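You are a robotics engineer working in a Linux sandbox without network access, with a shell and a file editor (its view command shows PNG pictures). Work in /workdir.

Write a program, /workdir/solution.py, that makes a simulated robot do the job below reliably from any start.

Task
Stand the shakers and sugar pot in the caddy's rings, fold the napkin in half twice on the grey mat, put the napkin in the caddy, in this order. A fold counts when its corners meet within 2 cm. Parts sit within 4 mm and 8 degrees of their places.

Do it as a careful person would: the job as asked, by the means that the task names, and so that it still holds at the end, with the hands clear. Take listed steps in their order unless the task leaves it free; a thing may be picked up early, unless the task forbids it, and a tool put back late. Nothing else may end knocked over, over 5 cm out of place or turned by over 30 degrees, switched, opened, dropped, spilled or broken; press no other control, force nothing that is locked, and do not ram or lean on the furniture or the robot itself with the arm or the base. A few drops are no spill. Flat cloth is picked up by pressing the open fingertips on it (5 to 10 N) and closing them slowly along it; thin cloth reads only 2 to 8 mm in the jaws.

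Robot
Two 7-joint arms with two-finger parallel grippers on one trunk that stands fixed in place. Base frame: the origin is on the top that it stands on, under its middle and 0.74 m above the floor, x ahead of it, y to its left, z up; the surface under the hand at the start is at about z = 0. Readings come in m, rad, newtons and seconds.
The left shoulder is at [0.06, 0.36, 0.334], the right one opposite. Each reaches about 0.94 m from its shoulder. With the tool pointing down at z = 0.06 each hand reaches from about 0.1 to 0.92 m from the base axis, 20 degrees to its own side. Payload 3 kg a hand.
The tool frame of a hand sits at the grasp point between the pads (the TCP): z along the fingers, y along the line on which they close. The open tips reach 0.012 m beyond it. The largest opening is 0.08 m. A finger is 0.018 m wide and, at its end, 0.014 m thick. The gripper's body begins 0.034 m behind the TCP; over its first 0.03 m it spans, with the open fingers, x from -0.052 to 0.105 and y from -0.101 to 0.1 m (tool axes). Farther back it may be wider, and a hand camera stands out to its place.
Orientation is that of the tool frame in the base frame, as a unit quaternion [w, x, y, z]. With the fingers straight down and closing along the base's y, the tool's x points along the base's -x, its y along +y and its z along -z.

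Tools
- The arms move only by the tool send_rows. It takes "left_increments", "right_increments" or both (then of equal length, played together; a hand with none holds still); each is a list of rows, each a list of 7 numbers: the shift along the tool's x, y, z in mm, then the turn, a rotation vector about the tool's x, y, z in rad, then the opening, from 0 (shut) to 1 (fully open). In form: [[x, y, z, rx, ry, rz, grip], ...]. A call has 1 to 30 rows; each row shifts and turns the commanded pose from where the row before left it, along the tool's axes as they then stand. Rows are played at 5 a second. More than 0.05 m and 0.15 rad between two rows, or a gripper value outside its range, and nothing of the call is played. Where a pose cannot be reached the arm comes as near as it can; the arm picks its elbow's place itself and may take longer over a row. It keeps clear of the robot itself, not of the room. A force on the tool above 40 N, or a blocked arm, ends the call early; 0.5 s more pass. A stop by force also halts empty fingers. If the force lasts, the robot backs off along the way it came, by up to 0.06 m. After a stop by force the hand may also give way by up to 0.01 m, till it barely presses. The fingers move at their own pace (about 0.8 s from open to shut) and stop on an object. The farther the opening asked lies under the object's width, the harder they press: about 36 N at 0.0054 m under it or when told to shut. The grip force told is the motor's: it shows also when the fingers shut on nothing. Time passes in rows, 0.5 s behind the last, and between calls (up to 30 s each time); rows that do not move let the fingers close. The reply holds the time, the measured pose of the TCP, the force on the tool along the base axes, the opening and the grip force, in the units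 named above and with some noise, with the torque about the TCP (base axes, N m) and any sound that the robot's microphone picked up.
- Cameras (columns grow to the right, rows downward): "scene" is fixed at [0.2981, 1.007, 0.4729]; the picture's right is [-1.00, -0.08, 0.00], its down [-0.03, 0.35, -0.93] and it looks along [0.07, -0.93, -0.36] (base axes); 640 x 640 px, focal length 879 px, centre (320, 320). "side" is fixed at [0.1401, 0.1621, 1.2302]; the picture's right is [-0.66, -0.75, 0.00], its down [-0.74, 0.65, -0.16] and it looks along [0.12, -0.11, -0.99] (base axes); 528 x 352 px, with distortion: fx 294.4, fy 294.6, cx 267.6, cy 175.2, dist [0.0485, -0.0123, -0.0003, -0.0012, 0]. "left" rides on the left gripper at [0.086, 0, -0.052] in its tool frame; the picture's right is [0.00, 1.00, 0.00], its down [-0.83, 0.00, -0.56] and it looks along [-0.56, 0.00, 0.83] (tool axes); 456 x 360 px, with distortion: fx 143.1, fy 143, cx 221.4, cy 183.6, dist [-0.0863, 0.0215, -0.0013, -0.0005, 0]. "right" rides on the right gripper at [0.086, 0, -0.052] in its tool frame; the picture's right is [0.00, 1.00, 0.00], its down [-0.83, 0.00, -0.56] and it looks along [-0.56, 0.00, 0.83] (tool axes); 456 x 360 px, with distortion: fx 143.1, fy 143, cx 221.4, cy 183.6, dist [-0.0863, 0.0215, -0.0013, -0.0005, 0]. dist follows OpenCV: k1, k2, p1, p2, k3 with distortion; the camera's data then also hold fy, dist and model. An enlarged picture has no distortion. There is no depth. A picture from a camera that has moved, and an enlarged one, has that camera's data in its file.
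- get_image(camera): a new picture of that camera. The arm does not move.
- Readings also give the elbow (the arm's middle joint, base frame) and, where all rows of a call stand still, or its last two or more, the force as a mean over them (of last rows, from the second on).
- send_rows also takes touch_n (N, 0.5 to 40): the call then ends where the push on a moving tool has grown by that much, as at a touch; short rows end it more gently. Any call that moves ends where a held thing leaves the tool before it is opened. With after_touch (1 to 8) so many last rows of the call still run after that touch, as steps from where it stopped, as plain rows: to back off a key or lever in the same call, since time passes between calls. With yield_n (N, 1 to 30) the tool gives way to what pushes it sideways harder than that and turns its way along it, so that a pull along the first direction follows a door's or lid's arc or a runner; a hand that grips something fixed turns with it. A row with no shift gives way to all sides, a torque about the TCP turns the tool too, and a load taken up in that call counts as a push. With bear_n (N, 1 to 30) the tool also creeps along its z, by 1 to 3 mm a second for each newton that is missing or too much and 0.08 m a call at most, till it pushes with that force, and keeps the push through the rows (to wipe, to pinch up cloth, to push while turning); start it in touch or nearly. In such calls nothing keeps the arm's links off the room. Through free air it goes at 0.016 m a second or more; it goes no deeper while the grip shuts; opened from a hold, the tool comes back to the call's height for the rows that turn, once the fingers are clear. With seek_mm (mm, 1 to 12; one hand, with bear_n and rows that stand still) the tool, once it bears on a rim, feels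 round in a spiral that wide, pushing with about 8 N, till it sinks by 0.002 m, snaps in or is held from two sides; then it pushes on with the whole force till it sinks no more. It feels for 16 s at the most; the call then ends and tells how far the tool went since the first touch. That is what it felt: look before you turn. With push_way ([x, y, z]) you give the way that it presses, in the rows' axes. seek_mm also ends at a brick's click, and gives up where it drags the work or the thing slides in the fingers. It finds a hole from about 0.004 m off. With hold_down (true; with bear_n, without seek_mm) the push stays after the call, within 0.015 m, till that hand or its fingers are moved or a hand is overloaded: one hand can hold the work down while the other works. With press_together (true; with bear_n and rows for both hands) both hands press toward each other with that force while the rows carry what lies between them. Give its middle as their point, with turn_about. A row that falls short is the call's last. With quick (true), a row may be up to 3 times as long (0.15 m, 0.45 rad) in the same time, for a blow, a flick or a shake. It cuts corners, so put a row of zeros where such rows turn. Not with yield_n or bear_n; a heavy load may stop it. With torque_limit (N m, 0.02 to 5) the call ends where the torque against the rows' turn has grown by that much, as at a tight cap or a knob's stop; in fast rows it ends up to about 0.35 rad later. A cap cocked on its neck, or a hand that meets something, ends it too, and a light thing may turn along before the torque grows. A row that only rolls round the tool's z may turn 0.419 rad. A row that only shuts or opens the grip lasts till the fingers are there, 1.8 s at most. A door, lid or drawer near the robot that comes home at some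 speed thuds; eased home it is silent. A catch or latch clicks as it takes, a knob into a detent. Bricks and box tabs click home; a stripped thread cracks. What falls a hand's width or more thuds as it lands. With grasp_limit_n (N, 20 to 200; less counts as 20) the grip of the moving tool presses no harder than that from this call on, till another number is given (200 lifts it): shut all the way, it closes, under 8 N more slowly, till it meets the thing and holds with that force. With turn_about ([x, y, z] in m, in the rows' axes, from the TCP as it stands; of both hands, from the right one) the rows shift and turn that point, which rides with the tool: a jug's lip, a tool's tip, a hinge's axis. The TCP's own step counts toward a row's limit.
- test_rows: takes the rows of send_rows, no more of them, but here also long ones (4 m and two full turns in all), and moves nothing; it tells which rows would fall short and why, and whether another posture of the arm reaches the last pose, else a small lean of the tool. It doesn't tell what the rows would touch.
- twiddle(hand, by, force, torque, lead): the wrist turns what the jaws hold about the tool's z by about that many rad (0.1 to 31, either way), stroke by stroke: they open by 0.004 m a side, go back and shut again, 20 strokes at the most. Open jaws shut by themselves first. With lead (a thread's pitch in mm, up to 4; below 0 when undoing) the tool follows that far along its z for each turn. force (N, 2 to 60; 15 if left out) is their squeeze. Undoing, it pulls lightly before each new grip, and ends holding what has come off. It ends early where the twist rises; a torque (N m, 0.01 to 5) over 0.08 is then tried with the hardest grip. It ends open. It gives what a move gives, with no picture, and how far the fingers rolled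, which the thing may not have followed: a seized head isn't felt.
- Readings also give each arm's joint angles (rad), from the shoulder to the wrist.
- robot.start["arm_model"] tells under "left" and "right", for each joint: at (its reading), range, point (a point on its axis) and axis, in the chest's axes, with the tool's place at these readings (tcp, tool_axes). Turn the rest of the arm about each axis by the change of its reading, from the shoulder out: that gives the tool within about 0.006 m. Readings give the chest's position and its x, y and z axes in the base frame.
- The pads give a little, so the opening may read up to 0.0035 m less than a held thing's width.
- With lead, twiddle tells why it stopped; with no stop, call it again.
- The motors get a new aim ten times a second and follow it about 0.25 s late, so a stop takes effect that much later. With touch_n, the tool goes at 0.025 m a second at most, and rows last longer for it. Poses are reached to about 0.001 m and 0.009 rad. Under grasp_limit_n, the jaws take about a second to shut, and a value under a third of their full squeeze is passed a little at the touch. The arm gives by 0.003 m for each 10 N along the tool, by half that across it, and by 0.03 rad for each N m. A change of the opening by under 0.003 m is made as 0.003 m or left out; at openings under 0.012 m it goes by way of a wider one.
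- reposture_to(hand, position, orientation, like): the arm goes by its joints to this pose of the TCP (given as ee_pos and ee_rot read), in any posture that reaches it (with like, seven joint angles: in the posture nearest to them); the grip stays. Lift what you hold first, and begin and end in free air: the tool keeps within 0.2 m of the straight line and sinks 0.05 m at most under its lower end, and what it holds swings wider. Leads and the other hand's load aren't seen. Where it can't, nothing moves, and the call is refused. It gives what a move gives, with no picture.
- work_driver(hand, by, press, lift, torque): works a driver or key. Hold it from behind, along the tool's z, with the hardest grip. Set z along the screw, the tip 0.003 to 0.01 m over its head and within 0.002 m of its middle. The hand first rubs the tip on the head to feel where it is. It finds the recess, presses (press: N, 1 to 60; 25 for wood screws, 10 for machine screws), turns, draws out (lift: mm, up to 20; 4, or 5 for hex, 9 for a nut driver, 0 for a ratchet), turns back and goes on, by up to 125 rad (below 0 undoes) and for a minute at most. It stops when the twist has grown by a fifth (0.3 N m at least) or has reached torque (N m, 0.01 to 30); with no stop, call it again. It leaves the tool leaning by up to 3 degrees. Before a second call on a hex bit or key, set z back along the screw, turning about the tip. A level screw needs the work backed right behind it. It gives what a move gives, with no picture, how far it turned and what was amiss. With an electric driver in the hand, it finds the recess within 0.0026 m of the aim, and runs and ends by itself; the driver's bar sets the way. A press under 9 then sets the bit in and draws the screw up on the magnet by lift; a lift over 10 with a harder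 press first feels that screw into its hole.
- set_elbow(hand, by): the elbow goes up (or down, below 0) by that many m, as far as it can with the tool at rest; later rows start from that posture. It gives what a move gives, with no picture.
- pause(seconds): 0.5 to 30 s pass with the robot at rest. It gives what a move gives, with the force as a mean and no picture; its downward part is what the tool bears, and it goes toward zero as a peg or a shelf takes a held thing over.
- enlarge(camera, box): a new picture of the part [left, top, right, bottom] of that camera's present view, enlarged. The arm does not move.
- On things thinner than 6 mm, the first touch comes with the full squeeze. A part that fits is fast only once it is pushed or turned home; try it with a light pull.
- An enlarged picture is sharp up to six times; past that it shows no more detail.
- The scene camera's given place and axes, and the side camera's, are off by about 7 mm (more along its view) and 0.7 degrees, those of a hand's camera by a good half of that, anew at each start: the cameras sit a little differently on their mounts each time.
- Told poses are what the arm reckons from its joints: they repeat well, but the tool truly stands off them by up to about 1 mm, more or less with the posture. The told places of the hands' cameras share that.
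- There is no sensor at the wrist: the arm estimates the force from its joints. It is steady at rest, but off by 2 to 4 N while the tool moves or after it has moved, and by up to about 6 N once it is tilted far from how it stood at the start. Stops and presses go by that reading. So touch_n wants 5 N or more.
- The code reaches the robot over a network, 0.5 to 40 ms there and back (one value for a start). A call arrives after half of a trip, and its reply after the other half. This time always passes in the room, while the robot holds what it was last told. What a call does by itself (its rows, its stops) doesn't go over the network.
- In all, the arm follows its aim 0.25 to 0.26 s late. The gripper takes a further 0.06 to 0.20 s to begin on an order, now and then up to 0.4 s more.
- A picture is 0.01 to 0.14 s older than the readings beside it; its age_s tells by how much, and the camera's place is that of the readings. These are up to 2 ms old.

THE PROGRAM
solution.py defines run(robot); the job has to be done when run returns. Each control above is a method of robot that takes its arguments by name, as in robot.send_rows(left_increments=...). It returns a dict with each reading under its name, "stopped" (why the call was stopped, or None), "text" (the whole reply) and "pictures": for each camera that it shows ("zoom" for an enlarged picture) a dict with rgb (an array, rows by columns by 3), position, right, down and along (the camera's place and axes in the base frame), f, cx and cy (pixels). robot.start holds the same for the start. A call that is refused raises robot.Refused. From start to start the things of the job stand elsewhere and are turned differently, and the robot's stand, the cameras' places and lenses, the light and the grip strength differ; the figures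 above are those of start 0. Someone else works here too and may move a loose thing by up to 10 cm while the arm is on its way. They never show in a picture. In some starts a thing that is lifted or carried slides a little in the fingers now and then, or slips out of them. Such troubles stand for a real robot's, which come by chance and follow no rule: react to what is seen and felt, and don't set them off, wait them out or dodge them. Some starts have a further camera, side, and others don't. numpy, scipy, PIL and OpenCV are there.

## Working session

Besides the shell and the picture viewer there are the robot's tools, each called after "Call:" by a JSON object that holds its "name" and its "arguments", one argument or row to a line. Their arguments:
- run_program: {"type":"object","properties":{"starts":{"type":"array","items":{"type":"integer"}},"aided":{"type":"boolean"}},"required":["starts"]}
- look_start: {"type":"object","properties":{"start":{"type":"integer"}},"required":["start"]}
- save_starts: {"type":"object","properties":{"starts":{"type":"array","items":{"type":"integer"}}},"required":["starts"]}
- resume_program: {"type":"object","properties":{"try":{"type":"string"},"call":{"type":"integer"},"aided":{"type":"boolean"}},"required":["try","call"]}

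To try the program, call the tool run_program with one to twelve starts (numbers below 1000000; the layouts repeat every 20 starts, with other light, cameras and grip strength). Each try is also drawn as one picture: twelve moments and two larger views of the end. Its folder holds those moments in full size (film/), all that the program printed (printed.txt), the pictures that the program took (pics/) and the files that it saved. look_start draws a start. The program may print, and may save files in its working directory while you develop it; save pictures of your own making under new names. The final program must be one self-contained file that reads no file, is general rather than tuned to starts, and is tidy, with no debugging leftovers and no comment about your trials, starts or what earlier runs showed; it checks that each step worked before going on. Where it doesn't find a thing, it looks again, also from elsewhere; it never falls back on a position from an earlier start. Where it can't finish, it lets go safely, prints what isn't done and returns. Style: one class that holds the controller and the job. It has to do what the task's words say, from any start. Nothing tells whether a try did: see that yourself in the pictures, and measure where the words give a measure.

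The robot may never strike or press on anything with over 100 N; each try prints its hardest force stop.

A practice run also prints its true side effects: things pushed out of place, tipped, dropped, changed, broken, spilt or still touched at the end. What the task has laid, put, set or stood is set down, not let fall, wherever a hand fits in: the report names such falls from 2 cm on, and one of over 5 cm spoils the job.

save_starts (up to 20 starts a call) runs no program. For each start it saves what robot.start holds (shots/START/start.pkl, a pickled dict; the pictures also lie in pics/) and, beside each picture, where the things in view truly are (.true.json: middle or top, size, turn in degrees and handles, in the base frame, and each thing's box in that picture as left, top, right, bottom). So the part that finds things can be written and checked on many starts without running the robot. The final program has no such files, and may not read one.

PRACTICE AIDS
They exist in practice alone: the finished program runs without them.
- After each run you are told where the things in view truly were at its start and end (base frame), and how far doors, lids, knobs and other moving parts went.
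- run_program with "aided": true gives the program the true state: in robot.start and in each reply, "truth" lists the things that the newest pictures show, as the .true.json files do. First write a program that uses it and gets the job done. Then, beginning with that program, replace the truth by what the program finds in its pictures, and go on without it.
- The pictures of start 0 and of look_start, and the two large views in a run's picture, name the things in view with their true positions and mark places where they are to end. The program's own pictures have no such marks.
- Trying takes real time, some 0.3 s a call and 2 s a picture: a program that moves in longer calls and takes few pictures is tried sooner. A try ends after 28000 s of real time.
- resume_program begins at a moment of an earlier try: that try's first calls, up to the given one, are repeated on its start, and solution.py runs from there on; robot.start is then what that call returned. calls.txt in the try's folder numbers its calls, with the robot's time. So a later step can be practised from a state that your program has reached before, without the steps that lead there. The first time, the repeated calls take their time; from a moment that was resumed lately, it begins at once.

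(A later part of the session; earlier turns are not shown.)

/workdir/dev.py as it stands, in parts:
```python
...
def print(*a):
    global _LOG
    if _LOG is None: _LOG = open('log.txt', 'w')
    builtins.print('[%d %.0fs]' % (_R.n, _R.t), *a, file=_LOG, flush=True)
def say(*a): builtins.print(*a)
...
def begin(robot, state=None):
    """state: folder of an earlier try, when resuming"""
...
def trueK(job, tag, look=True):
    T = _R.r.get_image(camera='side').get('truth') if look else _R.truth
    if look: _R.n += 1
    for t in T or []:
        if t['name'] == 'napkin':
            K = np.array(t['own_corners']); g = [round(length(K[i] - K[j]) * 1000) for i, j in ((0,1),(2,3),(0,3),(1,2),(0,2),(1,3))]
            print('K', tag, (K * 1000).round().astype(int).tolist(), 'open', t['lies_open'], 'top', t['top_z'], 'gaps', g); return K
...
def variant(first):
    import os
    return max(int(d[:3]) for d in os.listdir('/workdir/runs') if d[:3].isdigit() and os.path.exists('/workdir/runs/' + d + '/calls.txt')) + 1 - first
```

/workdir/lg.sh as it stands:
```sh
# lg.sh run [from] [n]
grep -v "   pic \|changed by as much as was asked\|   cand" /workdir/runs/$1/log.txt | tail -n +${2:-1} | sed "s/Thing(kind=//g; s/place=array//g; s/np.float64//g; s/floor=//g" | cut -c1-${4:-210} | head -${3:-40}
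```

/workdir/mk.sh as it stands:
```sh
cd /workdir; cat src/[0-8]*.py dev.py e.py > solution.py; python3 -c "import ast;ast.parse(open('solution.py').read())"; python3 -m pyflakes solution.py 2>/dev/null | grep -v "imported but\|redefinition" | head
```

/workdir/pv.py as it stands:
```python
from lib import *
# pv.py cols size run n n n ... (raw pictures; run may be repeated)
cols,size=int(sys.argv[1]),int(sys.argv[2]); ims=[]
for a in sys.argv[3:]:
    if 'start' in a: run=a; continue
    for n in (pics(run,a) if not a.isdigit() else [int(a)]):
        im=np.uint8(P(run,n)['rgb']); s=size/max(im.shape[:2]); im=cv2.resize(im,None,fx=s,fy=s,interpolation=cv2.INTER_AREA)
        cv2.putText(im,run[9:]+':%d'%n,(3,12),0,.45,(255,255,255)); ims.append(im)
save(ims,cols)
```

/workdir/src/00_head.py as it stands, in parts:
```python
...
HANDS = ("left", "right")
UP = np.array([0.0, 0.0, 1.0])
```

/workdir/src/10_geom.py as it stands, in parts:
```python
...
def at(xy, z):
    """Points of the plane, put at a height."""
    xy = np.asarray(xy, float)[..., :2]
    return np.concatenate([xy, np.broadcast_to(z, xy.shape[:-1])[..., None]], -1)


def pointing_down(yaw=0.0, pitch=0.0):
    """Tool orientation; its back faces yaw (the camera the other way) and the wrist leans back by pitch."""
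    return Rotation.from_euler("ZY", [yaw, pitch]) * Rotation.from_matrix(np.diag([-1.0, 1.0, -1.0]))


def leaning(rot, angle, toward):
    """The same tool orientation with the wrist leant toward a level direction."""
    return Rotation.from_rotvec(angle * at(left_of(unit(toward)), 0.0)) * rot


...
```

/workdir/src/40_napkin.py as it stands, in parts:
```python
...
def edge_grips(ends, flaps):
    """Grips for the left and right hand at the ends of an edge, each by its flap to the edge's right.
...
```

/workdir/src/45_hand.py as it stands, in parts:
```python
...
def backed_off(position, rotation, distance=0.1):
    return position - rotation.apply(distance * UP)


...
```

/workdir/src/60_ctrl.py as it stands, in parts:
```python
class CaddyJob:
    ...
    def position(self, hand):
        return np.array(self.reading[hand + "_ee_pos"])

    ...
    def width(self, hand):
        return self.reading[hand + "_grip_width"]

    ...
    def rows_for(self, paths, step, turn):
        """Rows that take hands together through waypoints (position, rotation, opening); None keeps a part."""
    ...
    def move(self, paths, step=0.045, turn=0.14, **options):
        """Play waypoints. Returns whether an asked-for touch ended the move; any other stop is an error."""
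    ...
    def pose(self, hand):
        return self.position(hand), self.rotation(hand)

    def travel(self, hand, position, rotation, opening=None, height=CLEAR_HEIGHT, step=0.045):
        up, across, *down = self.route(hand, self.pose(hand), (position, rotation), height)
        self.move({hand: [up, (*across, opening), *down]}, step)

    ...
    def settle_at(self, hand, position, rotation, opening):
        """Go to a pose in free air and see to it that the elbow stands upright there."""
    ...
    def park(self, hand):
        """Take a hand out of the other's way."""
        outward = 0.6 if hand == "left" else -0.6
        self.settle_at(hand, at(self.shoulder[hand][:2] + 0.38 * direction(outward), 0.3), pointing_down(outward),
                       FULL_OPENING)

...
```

View /workdir/v/m.png

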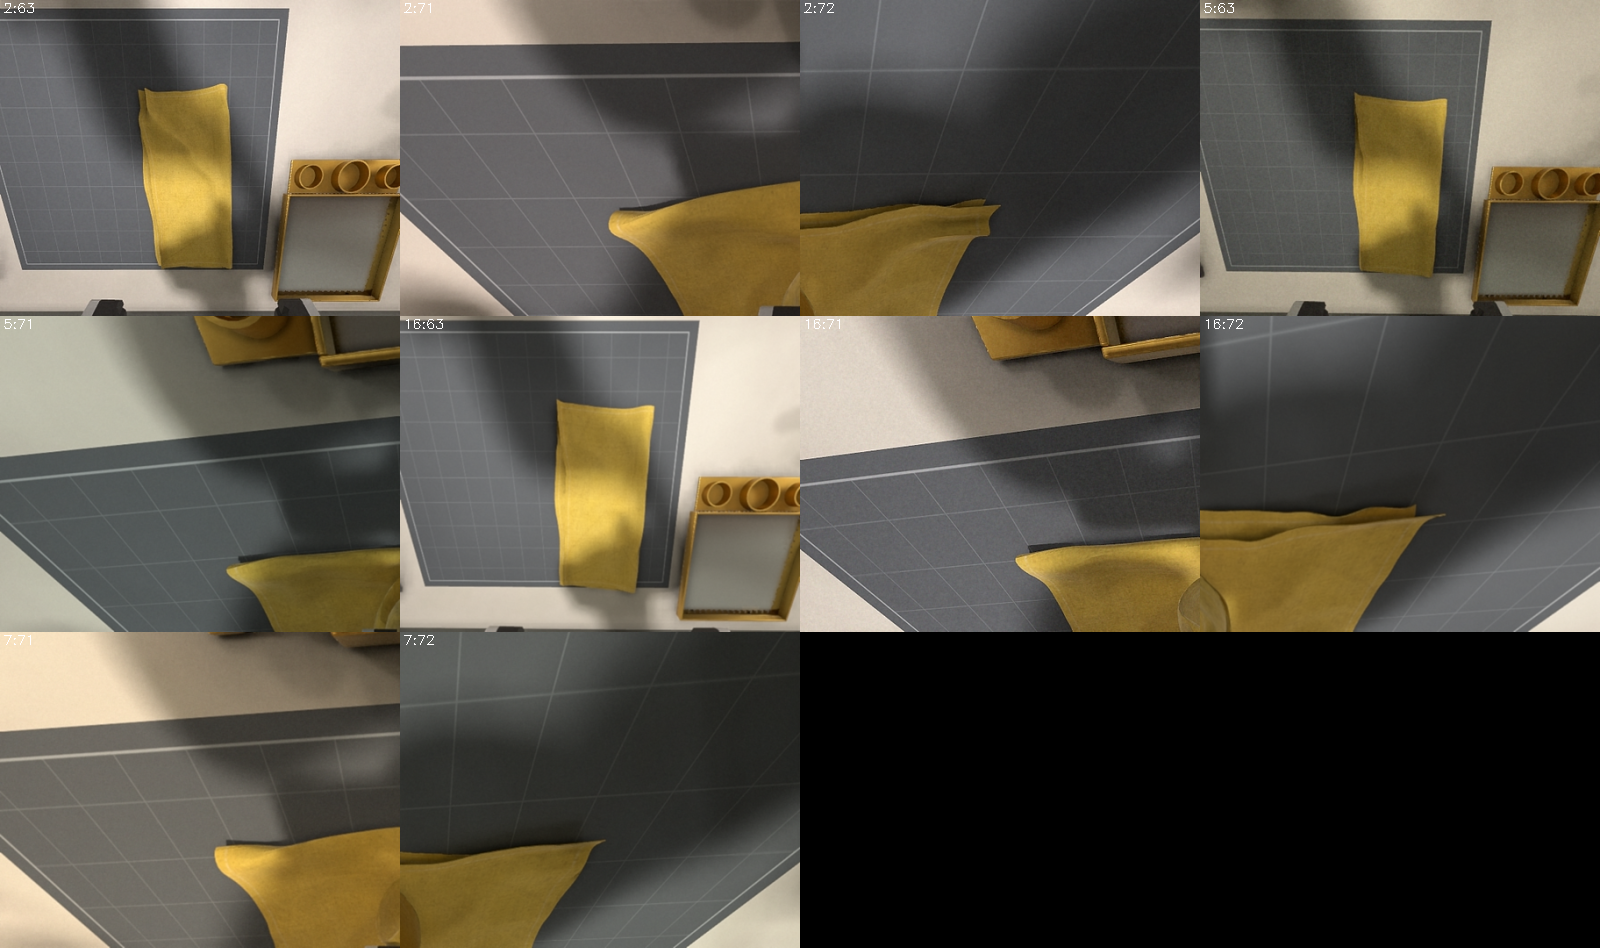

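```bash
cd /workdir; sed -n 50,75p runs/050_start5/calls.txt | cut -c1-120; sh lg.sh 050_start5 18 12 200
cat > e.py <<'EOF'
@guarded
def run(robot):
    job=begin(robot,'/workdir/runs/050_start5'); job.folds=0; job.held=list(HANDS); job.opening={h:0.0 for h in HANDS}
    v=variant(51)
    lean,z,mode=[(0.5,0.032,'slide'),(0.0,0.04,'fwd'),(0.3,0.03,'fwd'),(0.7,0.048,'slide'),(0.0,0.03,'fwd')][v]
    K=trueK(job,'mid'); low=K[np.argsort(K[:,2])[:2]]; low=low[np.argsort(low[:,0])]; target=low[:,:2]
    ends=edge_grips(target,-np.array((0.03,0.025)))
    inward=ends['left'].inward
    rot={h:leaning(g.rotation,lean,inward) for h,g in ends.items()}
    job.move({h:[(at(g.place+d*inward,zz),rot[h]) for d,zz in ((-0.06,0.09),(-0.02,z+0.015),(0.0,z))] for h,g in ends.items()},0.015)
    trueK(job,'laid'); print([job.position(h) for h in HANDS])
    job.robot.enlarge(camera='left',box=[120,120,340,300])
    if mode=='slide':
        job.move({h:[(None,None,0.012)]*2+[(backed_off(*job.pose(h),0.04)+0.015*at(inward,0),None,0.012)] for h in HANDS},0.008)
    else:
        job.move({h:[(job.position(h)+0.006*at(inward,0),None,0.012)]*3+[(job.position(h)+0.05*at(inward,0)+0.012*UP,None,0.07)] for h in HANDS},0.008)
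    job.robot.enlarge(camera='left',box=[120,120,340,300])
    job.move({h:[(job.position(h)+0.04*UP,)] for h in HANDS})
    K=trueK(job,'after')
    o=np.argsort(K[:,0]); 
    out=[]
    for a,b in (o[:2],o[2:]):
        if np.linalg.norm(K[a,:2]-target,axis=1).min()<np.linalg.norm(K[b,:2]-target,axis=1).min(): a,b=b,a
        out.append(((K[a]-K[b])*1000).round())
    say(v,lean,z,mode,out)
EOF
sh mk.sh
```

```text
50 112.5 s send_rows
51 115.4 s send_rows
52 116.7 s send_rows
53 123.2 s send_rows
54 125.1 s send_rows
55 125.1 s enlarge
56 125.1 s enlarge
57 127.9 s send_rows
58 127.9 s get_image
59 132.0 s send_rows
60 133.5 s send_rows
61 137.8 s send_rows
62 139.9 s send_rows
63 139.9 s enlarge
64 143.2 s send_rows
65 147.9 s send_rows
66 150.5 s send_rows
67 153.2 s send_rows
68 154.6 s send_rows
69 154.6 s get_image
70 158.9 s send_rows
71 159.0 s enlarge
[63 140s] KEEP
[68 155s] pinch [(array([ 0.602 , -0.1013,  0.0255]), 0.0018), (array([ 0.5906, -0.2277,  0.0241]), 0.0019)]
[69 155s] K held [[284, -241, 15], [592, -218, 28], [590, -237, 21], [289, -244, 3]] open 0.47 top 0.028 gaps [309, 302, 13, 20, 306, 305]
[71 159s] free left [366. -86.] [ 341. -112.] [(array([ 335., -117.]), (0.19))]
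[71 159s] Trouble: the near end of the napkin doesn't lie well
[71 159s] Traceback (most recent call last):
  File "solution.py", line 1351, in run
    try: f(robot)
         ~^^^^^^^
  File "solution.py", line 1374, in run
    job=begin(robot); skip_things(job); job.serve_napkin()
                                        ~~~~~~~~~~~~~~~~^^
```

Call:
{"name": "resume_program", "arguments": {
  "try": "050_start5",
  "call": 56,
  "aided": true
}}

```text
start 5: the program ran to its end; ended at 132 s after 9 calls; force stops 0; side effects: none; picture: runs/051_start5/film.png
truly, at the start (base frame, m): shaker middle [0.239, 0.242, 0.037], turned 112.0 degrees; shaker middle [0.349, 0.246, 0.037], turned 105.0 degrees; sugar pot middle [0.331, 0.344, 0.037], turned 70.0 degrees; napkin middle [0.276, 0.108, 0.014], its own corners [[0.219, 0.187, 0.001], [0.19, 0.031, 0.001], [0.351, 0.022, 0.001], [0.353, 0.205, 0.001]], 30% lying open; grey mat top [0.4, -0.285, 0.0], turned 90.0 degrees; caddy top [0.575, 0.125, 0.005], turned 90.0 degrees; caddy middle [0.544, 0.125, 0.013], turned 90.0 degrees
truly, at the end (base frame, m): shaker middle [0.239, 0.242, 0.037], turned 112.0 degrees; shaker middle [0.349, 0.246, 0.037], turned 105.0 degrees; sugar pot middle [0.331, 0.344, 0.037], turned 70.0 degrees; napkin middle [0.456, -0.16, 0.003], its own corners [[0.282, -0.223, 0.015], [0.617, -0.224, 0.016], [0.618, -0.246, 0.001], [0.285, -0.242, 0.008]], 52% lying open; grey mat top [0.4, -0.285, 0.0], turned 90.0 degrees; caddy top [0.575, 0.125, 0.005], turned 90.0 degrees; caddy middle [0.544, 0.125, 0.013], turned 90.0 degrees
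0 0.5 0.032 slide [array([-3., 19.,  7.]), array([-1., 22., 15.])]
```

Call:
{"name": "resume_program", "arguments": {
  "try": "050_start5",
  "call": 56,
  "aided": true
}}

```text
start 5: the program ran to its end; ended at 132 s after 9 calls; force stops 0; side effects: none; picture: runs/052_start5/film.png
truly, at the start (base frame, m): shaker middle [0.239, 0.242, 0.037], turned 112.0 degrees; shaker middle [0.349, 0.246, 0.037], turned 105.0 degrees; sugar pot middle [0.331, 0.344, 0.037], turned 70.0 degrees; napkin middle [0.276, 0.108, 0.014], its own corners [[0.219, 0.187, 0.001], [0.19, 0.031, 0.001], [0.351, 0.022, 0.001], [0.353, 0.205, 0.001]], 30% lying open; grey mat top [0.4, -0.285, 0.0], turned 90.0 degrees; caddy top [0.575, 0.125, 0.005], turned 90.0 degrees; caddy middle [0.544, 0.125, 0.013], turned 90.0 degrees
truly, at the end (base frame, m): shaker middle [0.239, 0.242, 0.037], turned 112.0 degrees; shaker middle [0.349, 0.246, 0.037], turned 105.0 degrees; sugar pot middle [0.331, 0.344, 0.037], turned 70.0 degrees; napkin middle [0.456, -0.165, 0.003], its own corners [[0.283, -0.23, 0.017], [0.617, -0.234, 0.016], [0.617, -0.245, 0.001], [0.285, -0.244, 0.004]], 50% lying open; grey mat top [0.4, -0.285, 0.0], turned 90.0 degrees; caddy top [0.575, 0.125, 0.005], turned 90.0 degrees; caddy middle [0.544, 0.125, 0.013], turned 90.0 degrees; folded purple t-shirt middle [0.541, -0.694, 0.052], turned -90.0 degrees; folded purple t-shirt middle [0.55, -0.695, 0.01], turned -91.0 degrees; folded purple t-shirt middle [0.547, -0.7, 0.031], turned -89.0 degrees
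1 0.0 0.04 fwd [array([-2., 14., 13.]), array([  0., -11., -15.])]
```

Call:
{"name": "resume_program", "arguments": {
  "try": "050_start5",
  "call": 56,
  "aided": true
}}

```text
start 5: the program ran to its end; ended at 132 s after 9 calls; force stops 0; side effects: none; picture: runs/053_start5/film.png
truly, at the start (base frame, m): shaker middle [0.239, 0.242, 0.037], turned 112.0 degrees; shaker middle [0.349, 0.246, 0.037], turned 105.0 degrees; sugar pot middle [0.331, 0.344, 0.037], turned 70.0 degrees; napkin middle [0.276, 0.108, 0.014], its own corners [[0.219, 0.187, 0.001], [0.19, 0.031, 0.001], [0.351, 0.022, 0.001], [0.353, 0.205, 0.001]], 30% lying open; grey mat top [0.4, -0.285, 0.0], turned 90.0 degrees; caddy top [0.575, 0.125, 0.005], turned 90.0 degrees; caddy middle [0.544, 0.125, 0.013], turned 90.0 degrees
truly, at the end (base frame, m): shaker middle [0.239, 0.242, 0.037], turned 112.0 degrees; shaker middle [0.349, 0.246, 0.037], turned 105.0 degrees; sugar pot middle [0.331, 0.344, 0.037], turned 70.0 degrees; napkin middle [0.455, -0.161, 0.003], its own corners [[0.283, -0.222, 0.015], [0.615, -0.225, 0.016], [0.617, -0.245, 0.001], [0.285, -0.242, 0.008]], 52% lying open; grey mat top [0.4, -0.285, 0.0], turned 90.0 degrees; caddy top [0.575, 0.125, 0.005], turned 90.0 degrees; caddy middle [0.544, 0.125, 0.013], turned 90.0 degrees; folded purple t-shirt middle [0.541, -0.694, 0.052], turned -90.0 degrees; folded purple t-shirt middle [0.55, -0.695, 0.01], turned -91.0 degrees; folded purple t-shirt middle [0.547, -0.7, 0.031], turned -89.0 degrees
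2 0.3 0.03 fwd [array([-2., 20.,  7.]), array([-2., 20., 15.])]
```

Call:
{"name": "resume_program", "arguments": {
  "try": "050_start5",
  "call": 56,
  "aided": true
}}

```text
start 5: the program ran to its end; ended at 133 s after 8 calls; force stops 0; side effects: none; picture: runs/054_start5/film.png
truly, at the start (base frame, m): shaker middle [0.239, 0.242, 0.037], turned 112.0 degrees; shaker middle [0.349, 0.246, 0.037], turned 105.0 degrees; sugar pot middle [0.331, 0.344, 0.037], turned 70.0 degrees; napkin middle [0.276, 0.108, 0.014], its own corners [[0.219, 0.187, 0.001], [0.19, 0.031, 0.001], [0.351, 0.022, 0.001], [0.353, 0.205, 0.001]], 30% lying open; grey mat top [0.4, -0.285, 0.0], turned 90.0 degrees; caddy top [0.575, 0.125, 0.005], turned 90.0 degrees; caddy middle [0.544, 0.125, 0.013], turned 90.0 degrees
truly, at the end (base frame, m): shaker middle [0.239, 0.242, 0.037], turned 112.0 degrees; shaker middle [0.349, 0.246, 0.037], turned 105.0 degrees; sugar pot middle [0.331, 0.344, 0.037], turned 70.0 degrees; napkin middle [0.455, -0.163, 0.003], its own corners [[0.282, -0.233, 0.017], [0.618, -0.23, 0.016], [0.616, -0.242, 0.001], [0.285, -0.244, 0.003]], 50% lying open; grey mat top [0.4, -0.285, 0.0], turned 90.0 degrees; caddy top [0.575, 0.125, 0.005], turned 90.0 degrees; caddy middle [0.544, 0.125, 0.013], turned 90.0 degrees; folded purple t-shirt middle [0.541, -0.694, 0.052], turned -90.0 degrees
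EXC File "solution.py", line 1389, in run
    job.move({h:[(job.position(h)+0.04*UP,)] for h in HANDS})
    ~~~~~~~~^^^^^^^^^^^^^^^^^^^^^^^^^^^^^^^^^^^^^^^^^^^^^^^^^
  File "solution.py", line 652, in move
    raise RuntimeError("an arm fell short of its aim")
RuntimeError: an arm fell short of its aim
```

```bash
cd /workdir; for r in 051 052 053 054; do grep "K laid" runs/${r}_start5/log.txt | cut -c1-140; done; grep "K mid" runs/051_start5/log.txt; python3 pv.py 4 400 051_start5 run 052_start5 run 053_start5 run 054_start5 run 2>&1 | tail -3; grep "   pic" runs/051_start5/log.txt
```

```text
[4 129s] K laid [[283, -205, 20], [615, -208, 22], [618, -246, 1], [286, -242, 8]] open 0.52 top 0.034 gaps [332, 332, 39, 44, 338, 331]
[4 128s] K laid [[284, -212, 27], [615, -214, 28], [618, -245, 1], [286, -242, 8]] open 0.5 top 0.041 gaps [331, 332, 36, 41, 337, 331]
[4 129s] K laid [[284, -207, 17], [615, -210, 19], [617, -245, 1], [286, -242, 8]] open 0.52 top 0.032 gaps [331, 331, 36, 39, 336, 331]
[4 129s] K laid [[283, -203, 38], [615, -207, 39], [616, -242, 1], [286, -242, 8]] open 0.5 top 0.049 gaps [332, 330, 49, 52, 337, 332]
[2 126s] K mid [[271, -120, 97], [609, -119, 99], [615, -239, 1], [286, -242, 8]] open 0.56 top 0.112 gaps [338, 329, 152, 155, 376, 357]
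[5 129s]    pic left run
[7 131s]    pic left run
```

View /workdir/v/m.png

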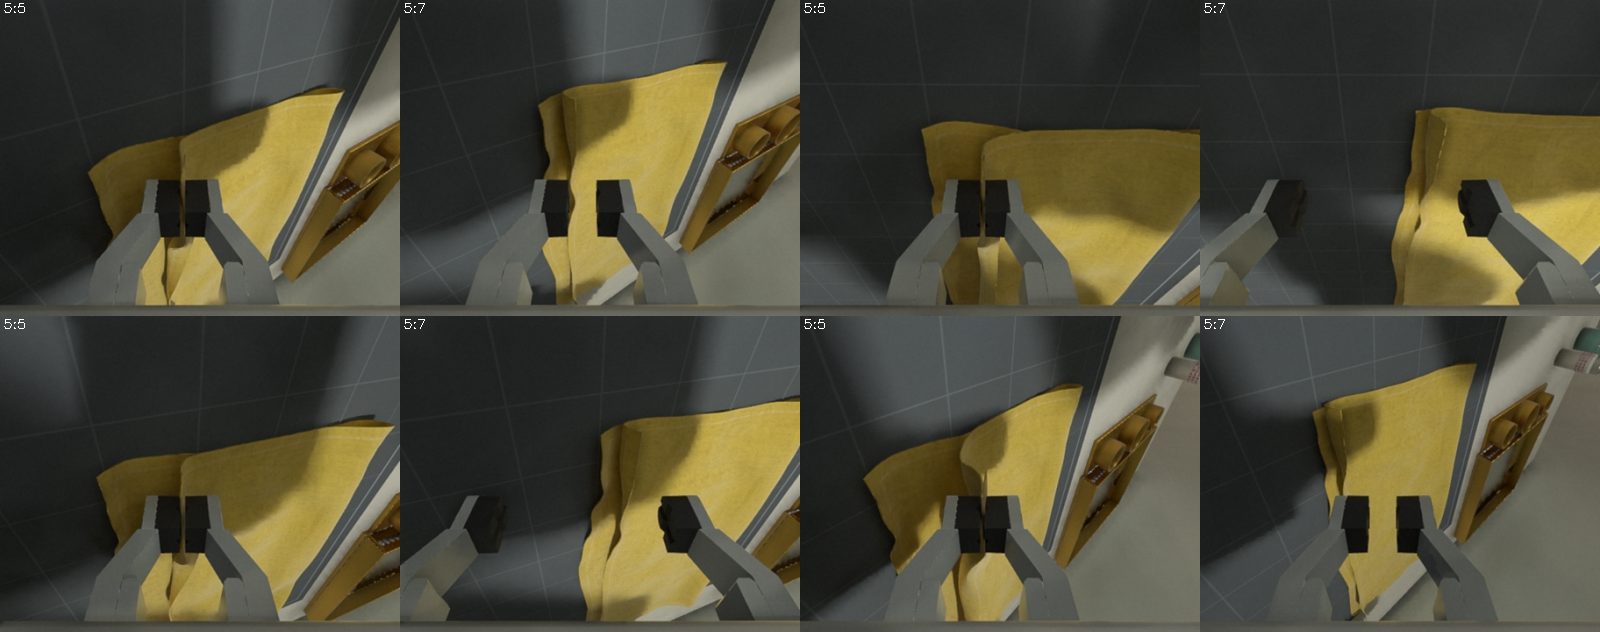

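```bash
cd /workdir
cat > e.py <<'EOF'
def gaps(job,tag,target):
    K=trueK(job,tag); o=np.argsort(K[:,0]); out=[]
    low=getattr(job,'lowidx')
    for a,b in (o[:2],o[2:]):
        if a in low: a,b=b,a
        out.append(((K[a]-K[b])*1000).round().astype(int).tolist()+[int(K[a,2]*1000)])
    say(tag,out); return K
@guarded
def run(robot):
    job=begin(robot,'/workdir/runs/050_start5'); job.folds=0; job.held=list(HANDS); job.opening={h:0.0 for h in HANDS}
    v=variant(55)
    K=trueK(job,'mid'); job.lowidx=np.argsort(K[:,2])[:2]; low=K[job.lowidx]; low=low[np.argsort(low[:,0])]; target=low[:,:2]
    ends=edge_grips(target,-np.array((0.03,0.025)))
    inward=ends['left'].inward; fw=at(inward,0)
    def go(sts,step=0.015,**k):
        job.move({h:[(at(g.place+d*inward,z),g.rotation,o) for d,z,o in sts] for h,g in ends.items()},step,**k)
    go(((-0.06,0.09,0),(-0.015,0.04,0),(0,0.021,0)))
    if v==0:
        go([(0.0,0.021,0.008),(0.0,0.021,0.024)]+[(0.02,0.021,0.06)]*3)
        job.robot.enlarge(camera='left',box=[120,120,340,300]); gaps(job,'open',target)
        go([(0.02+0.012*p,0.018,0.06-0.056*p) for p in np.arange(1,7)/6]+[(0.032,0.017,0.004)])
        job.robot.enlarge(camera='left',box=[120,120,340,300])
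        job.move({h:[(None,)]*25 for h in HANDS},bear_n=20); gaps(job,'pressed',target)
        job.robot.pause(seconds=20)
        job.move({h:[(job.position(h)+0.04*UP,)] for h in HANDS}); gaps(job,'after',target)
        job.robot.enlarge(camera='left',box=[120,120,340,300])
        job.robot.pause(seconds=25); gaps(job,'later',target)
    else:
        go([(0.0,0.021,0.008),(0.0,0.021,0.024)]+[(0.018,0.021,0.05)]*3)
        job.robot.enlarge(camera='left',box=[120,120,340,300]); gaps(job,'open',target)
        go([(0.018,0.018,0.05*(1-p)) for p in np.arange(0,7)/6]+[(0.018,0.018,0)]*3)
        job.robot.enlarge(camera='left',box=[120,120,340,300]); gaps(job,'closed',target); say([job.width(h) for h in HANDS])
        go([(0.018,0.04,0),(-0.02,0.04,0),(-0.04,0.03,0),(-0.04,0.03,0)]); gaps(job,'back',target)
        job.robot.enlarge(camera='left',box=[120,120,340,300])
        go([(-0.02,0.06,0),(-0.003,0.045,0)]); gaps(job,'fwd',target)
        job.robot.enlarge(camera='left',box=[120,120,340,300])
        go([(0.003,0.045,0.012)]*3+[(0.05,0.055,0.07)],0.008); gaps(job,'after',target)
        job.robot.enlarge(camera='left',box=[120,120,340,300])
EOF
sh mk.sh
```

```text
(no output)
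```

Call:
{"name": "resume_program", "arguments": {
  "try": "050_start5",
  "call": 56,
  "aided": true
}}

```text
start 5: the program ran to its end; ended at 185 s after 16 calls; force stops 0; side effects: none; picture: runs/055_start5/film.png
truly, at the start (base frame, m): shaker middle [0.239, 0.242, 0.037], turned 112.0 degrees; shaker middle [0.349, 0.246, 0.037], turned 105.0 degrees; sugar pot middle [0.331, 0.344, 0.037], turned 70.0 degrees; napkin middle [0.276, 0.108, 0.014], its own corners [[0.219, 0.187, 0.001], [0.19, 0.031, 0.001], [0.351, 0.022, 0.001], [0.353, 0.205, 0.001]], 30% lying open; grey mat top [0.4, -0.285, 0.0], turned 90.0 degrees; caddy top [0.575, 0.125, 0.005], turned 90.0 degrees; caddy middle [0.544, 0.125, 0.013], turned 90.0 degrees
truly, at the end (base frame, m): shaker middle [0.239, 0.242, 0.037], turned 112.0 degrees; shaker middle [0.349, 0.246, 0.037], turned 105.0 degrees; sugar pot middle [0.331, 0.344, 0.037], turned 70.0 degrees; napkin middle [0.455, -0.165, 0.003], its own corners [[0.285, -0.246, 0.01], [0.616, -0.236, 0.013], [0.618, -0.247, 0.001], [0.286, -0.247, 0.007]], 52% lying open; grey mat top [0.4, -0.285, 0.0], turned 90.0 degrees; caddy top [0.575, 0.125, 0.005], turned 90.0 degrees; caddy middle [0.544, 0.125, 0.013], turned 90.0 degrees
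open [[-2, 21, 5, 13], [-2, 20, 16, 17]]
pressed [[0, 1, 1, 1], [-2, 6, 1, 1]]
after [[-1, 1, 3, 10], [-2, 11, 12, 13]]
later [[-1, 1, 3, 10], [-2, 11, 12, 13]]
```

Call:
{"name": "resume_program", "arguments": {
  "try": "050_start5",
  "call": 56,
  "aided": true
}}

```text
start 5: the program ran to its end; ended at 141 s after 18 calls; force stops 0; side effects: none; picture: runs/056_start5/film.png
truly, at the start (base frame, m): shaker middle [0.239, 0.242, 0.037], turned 112.0 degrees; shaker middle [0.349, 0.246, 0.037], turned 105.0 degrees; sugar pot middle [0.331, 0.344, 0.037], turned 70.0 degrees; napkin middle [0.276, 0.108, 0.014], its own corners [[0.219, 0.187, 0.001], [0.19, 0.031, 0.001], [0.351, 0.022, 0.001], [0.353, 0.205, 0.001]], 30% lying open; grey mat top [0.4, -0.285, 0.0], turned 90.0 degrees; caddy top [0.575, 0.125, 0.005], turned 90.0 degrees; caddy middle [0.544, 0.125, 0.013], turned 90.0 degrees
truly, at the end (base frame, m): shaker middle [0.239, 0.242, 0.037], turned 112.0 degrees; shaker middle [0.349, 0.246, 0.037], turned 105.0 degrees; sugar pot middle [0.331, 0.344, 0.037], turned 70.0 degrees; napkin middle [0.455, -0.165, 0.002], its own corners [[0.28, -0.239, 0.002], [0.619, -0.243, 0.006], [0.616, -0.251, 0.001], [0.281, -0.242, 0.001]], 51% lying open; grey mat top [0.4, -0.285, 0.0], turned 90.0 degrees; caddy top [0.575, 0.125, 0.005], turned 90.0 degrees; caddy middle [0.544, 0.125, 0.013], turned 90.0 degrees; folded purple t-shirt middle [0.541, -0.694, 0.052], turned -90.0 degrees; folded purple t-shirt middle [0.55, -0.695, 0.01], turned -91.0 degrees; folded purple t-shirt middle [0.547, -0.7, 0.031], turned -89.0 degrees
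open [[-2, 21, 5, 13], [-2, 20, 16, 17]]
closed [[-2, 1, 2, 16], [-2, 16, 15, 16]]
[0.0022, 0.0017]
back [[-2, 1, 2, 28], [-3, 17, 17, 28]]
fwd [[-2, 1, 2, 42], [-1, -8, 34, 43]]
after [[-1, 3, 1, 2], [3, 8, 5, 6]]
```

```bash
cd /workdir; python3 pv.py 4 400 055_start5 run 056_start5 run 2>&1 | tail -3
```

```text
(no output)
```

View /workdir/v/m.png

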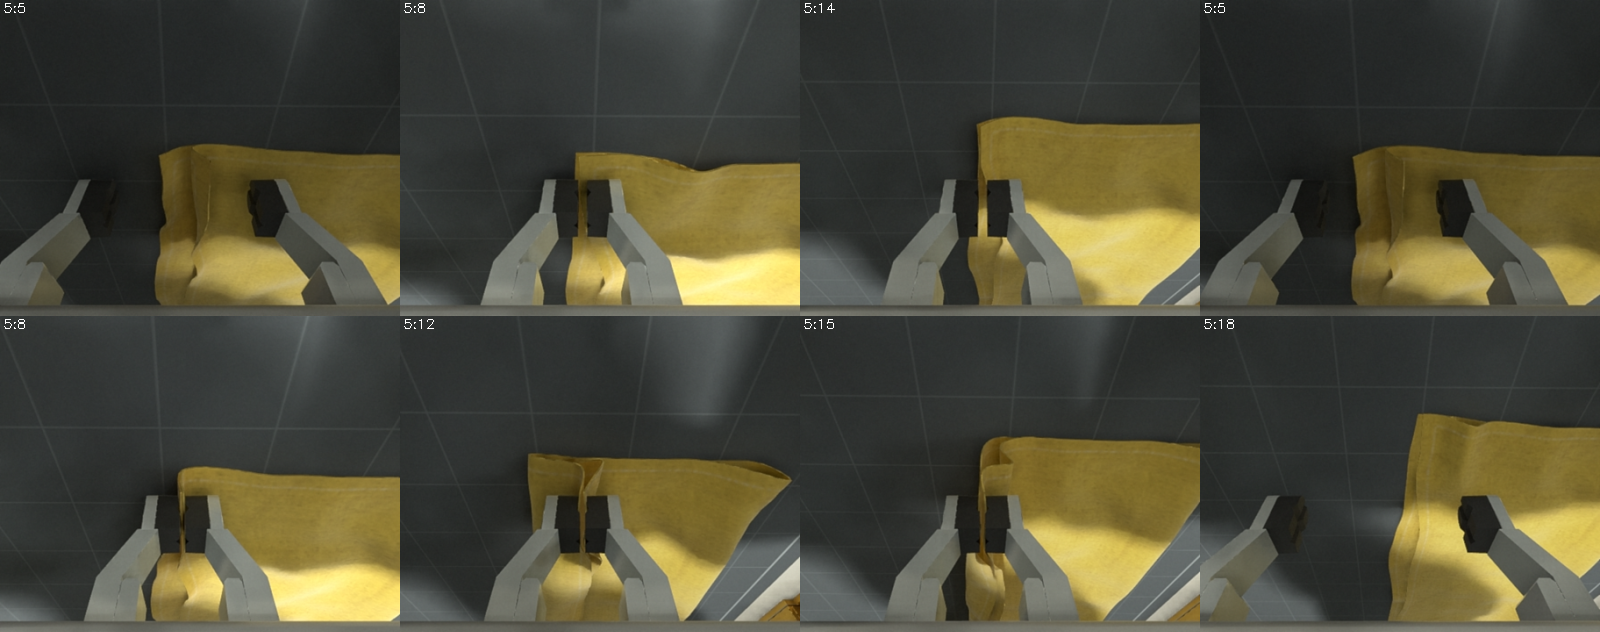

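```bash
cd /workdir
cat > e.py <<'EOF'
@guarded
def run(robot):
    job=begin(robot)
    job.park('left'); job.park('right')
    first=True
    for y0 in (-0.10,-0.15):
        def P(x,z,pl,pr,span=0.13):
            return {'left':(np.array([x,y0,z]),pointing_down(-np.pi/2,pl)),'right':(np.array([x,y0-span,z]),pointing_down(np.pi/2,pr))}
        g=P(0.56,0.1,-0.2,-0.2)
        if first:
            job.settle_at('right',g['right'][0]+0.08*UP,g['right'][1],0.05); job.travel('left',*g['left'],0.05,0.13)
        job.move({h:[g[h]] for h in HANDS}); first=False
        for pl,pr in ((0,-0.18),(-0.1,-0.1),(-0.1,-0.15),(-0.15,-0.15),(-0.1,-0.2),(0,-0.3),(-0.05,-0.25),(-0.2,-0.1),(-0.2,-0.2),(-0.1,-0.3)):
            xs=np.arange(0.56,0.29,-0.01)
            paths={h:[P(x,0.022,pl,pr)[h] for x in xs] for h in HANDS}
            rows,_=job.rows_for(paths,0.2,0.6)
            t=job.robot.r.test_rows(**{h+'_increments':rows[h].tolist() for h in HANDS})['text']
            print(y0,pl,pr,t[:260].replace('\n',' | '))
EOF
sh mk.sh
```

```text
(no output)
```

Call:
{"name": "run_program", "arguments": {
  "starts": [5]
}}

```text
start 5: the program ran to its end; ended at 19 s after 28 calls; force stops 0; side effects: none; picture: runs/057_start5/film.png
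truly, at the start (base frame, m): shaker middle [0.239, 0.242, 0.037], turned 112.0 degrees; shaker middle [0.349, 0.246, 0.037], turned 105.0 degrees; sugar pot middle [0.331, 0.344, 0.037], turned 70.0 degrees; napkin middle [0.276, 0.108, 0.014], its own corners [[0.219, 0.187, 0.001], [0.19, 0.031, 0.001], [0.351, 0.022, 0.001], [0.353, 0.205, 0.001]], 30% lying open; grey mat top [0.4, -0.285, 0.0], turned 90.0 degrees; caddy top [0.575, 0.125, 0.005], turned 90.0 degrees; caddy middle [0.544, 0.125, 0.013], turned 90.0 degrees
truly, at the end (base frame, m): shaker middle [0.239, 0.242, 0.037], turned 112.0 degrees; shaker middle [0.349, 0.246, 0.037], turned 105.0 degrees; sugar pot middle [0.331, 0.344, 0.037], turned 70.0 degrees; napkin middle [0.276, 0.108, 0.014], its own corners [[0.219, 0.187, 0.001], [0.19, 0.031, 0.001], [0.351, 0.022, 0.001], [0.353, 0.205, 0.001]], 30% lying open; grey mat top [0.4, -0.285, 0.0], turned 90.0 degrees; caddy top [0.575, 0.125, 0.005], turned 90.0 degrees; caddy middle [0.544, 0.125, 0.013], turned 90.0 degrees; folded purple t-shirt middle [0.541, -0.694, 0.052], turned -90.0 degrees; folded purple t-shirt middle [0.55, -0.695, 0.01], turned -91.0 degrees; folded purple t-shirt middle [0.547, -0.7, 0.031], turned -89.0 degrees
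```

```bash
cd /workdir; sh lg.sh 057_start5 1 30 240
```

```text
[7 18s] -0.1 0 -0.18 every row is in reach
[7 18s] -0.1 -0.1 -0.1 every row is in reach
[7 18s] -0.1 -0.1 -0.15 every row is in reach
[7 18s] -0.1 -0.15 -0.15 every row is in reach
[7 18s] -0.1 -0.1 -0.2 every row is in reach
[7 18s] -0.1 0 -0.3 left hand would fall short: row 14, 15, 16, 17, 18, 19, 20, 21, 22, 23, 24, 25, 26, 27, 28 (row 14: the arm would meet the other arm; short by 0.006 m and 0.0 rad; another posture of the arm reaches the last pose)
[7 18s] -0.1 -0.05 -0.25 every row is in reach
[7 18s] -0.1 -0.2 -0.1 every row is in reach
[7 18s] -0.1 -0.2 -0.2 every row is in reach
[7 18s] -0.1 -0.1 -0.3 every row is in reach
[8 19s] -0.15 0 -0.18 left hand would fall short: row 5, 6, 7, 8, 9, 10, 11, 12, 13, 14, 15, 16, 17, 18, 19, 20, 21, 22, 23, 24, 25, 26 (row 5: the arm would meet the other arm; short by 0.013 m and 0.0 rad; another posture of the arm reach
[8 19s] -0.15 -0.1 -0.1 every row is in reach
[8 19s] -0.15 -0.1 -0.15 every row is in reach
[8 19s] -0.15 -0.15 -0.15 every row is in reach
[8 19s] -0.15 -0.1 -0.2 left hand would fall short: row 26, 27 (row 26: the arm would meet the other arm; short by 0.005 m and 0.0 rad; another posture of the arm reaches the last pose)
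[8 19s] -0.15 0 -0.3 left hand would fall short: row 5, 6, 7, 8, 9, 10, 11, 12, 13, 14, 15, 16, 17, 18, 19, 20, 21, 22, 23, 24, 25, 26, 27, 28 (row 5: the arm would meet the other arm; short by 0.004 m and 0.0 rad; another posture of the ar
[8 19s] -0.15 -0.05 -0.25 left hand would fall short: row 11, 12, 13, 14, 15, 16, 17, 18, 19, 20, 21, 22, 23, 24, 25, 26, 27, 28 (row 11: the arm would meet the other arm; short by 0.004 m and 0.0 rad; another posture of the arm reaches the
[8 19s] -0.15 -0.2 -0.1 left hand would fall short: row 27, 28 (row 27: the arm would meet the other arm; short by 0.006 m and 0.0 rad; another posture of the arm reaches the last pose)
[8 19s] -0.15 -0.2 -0.2 every row is in reach
[8 19s] -0.15 -0.1 -0.3 every row is in reach
```

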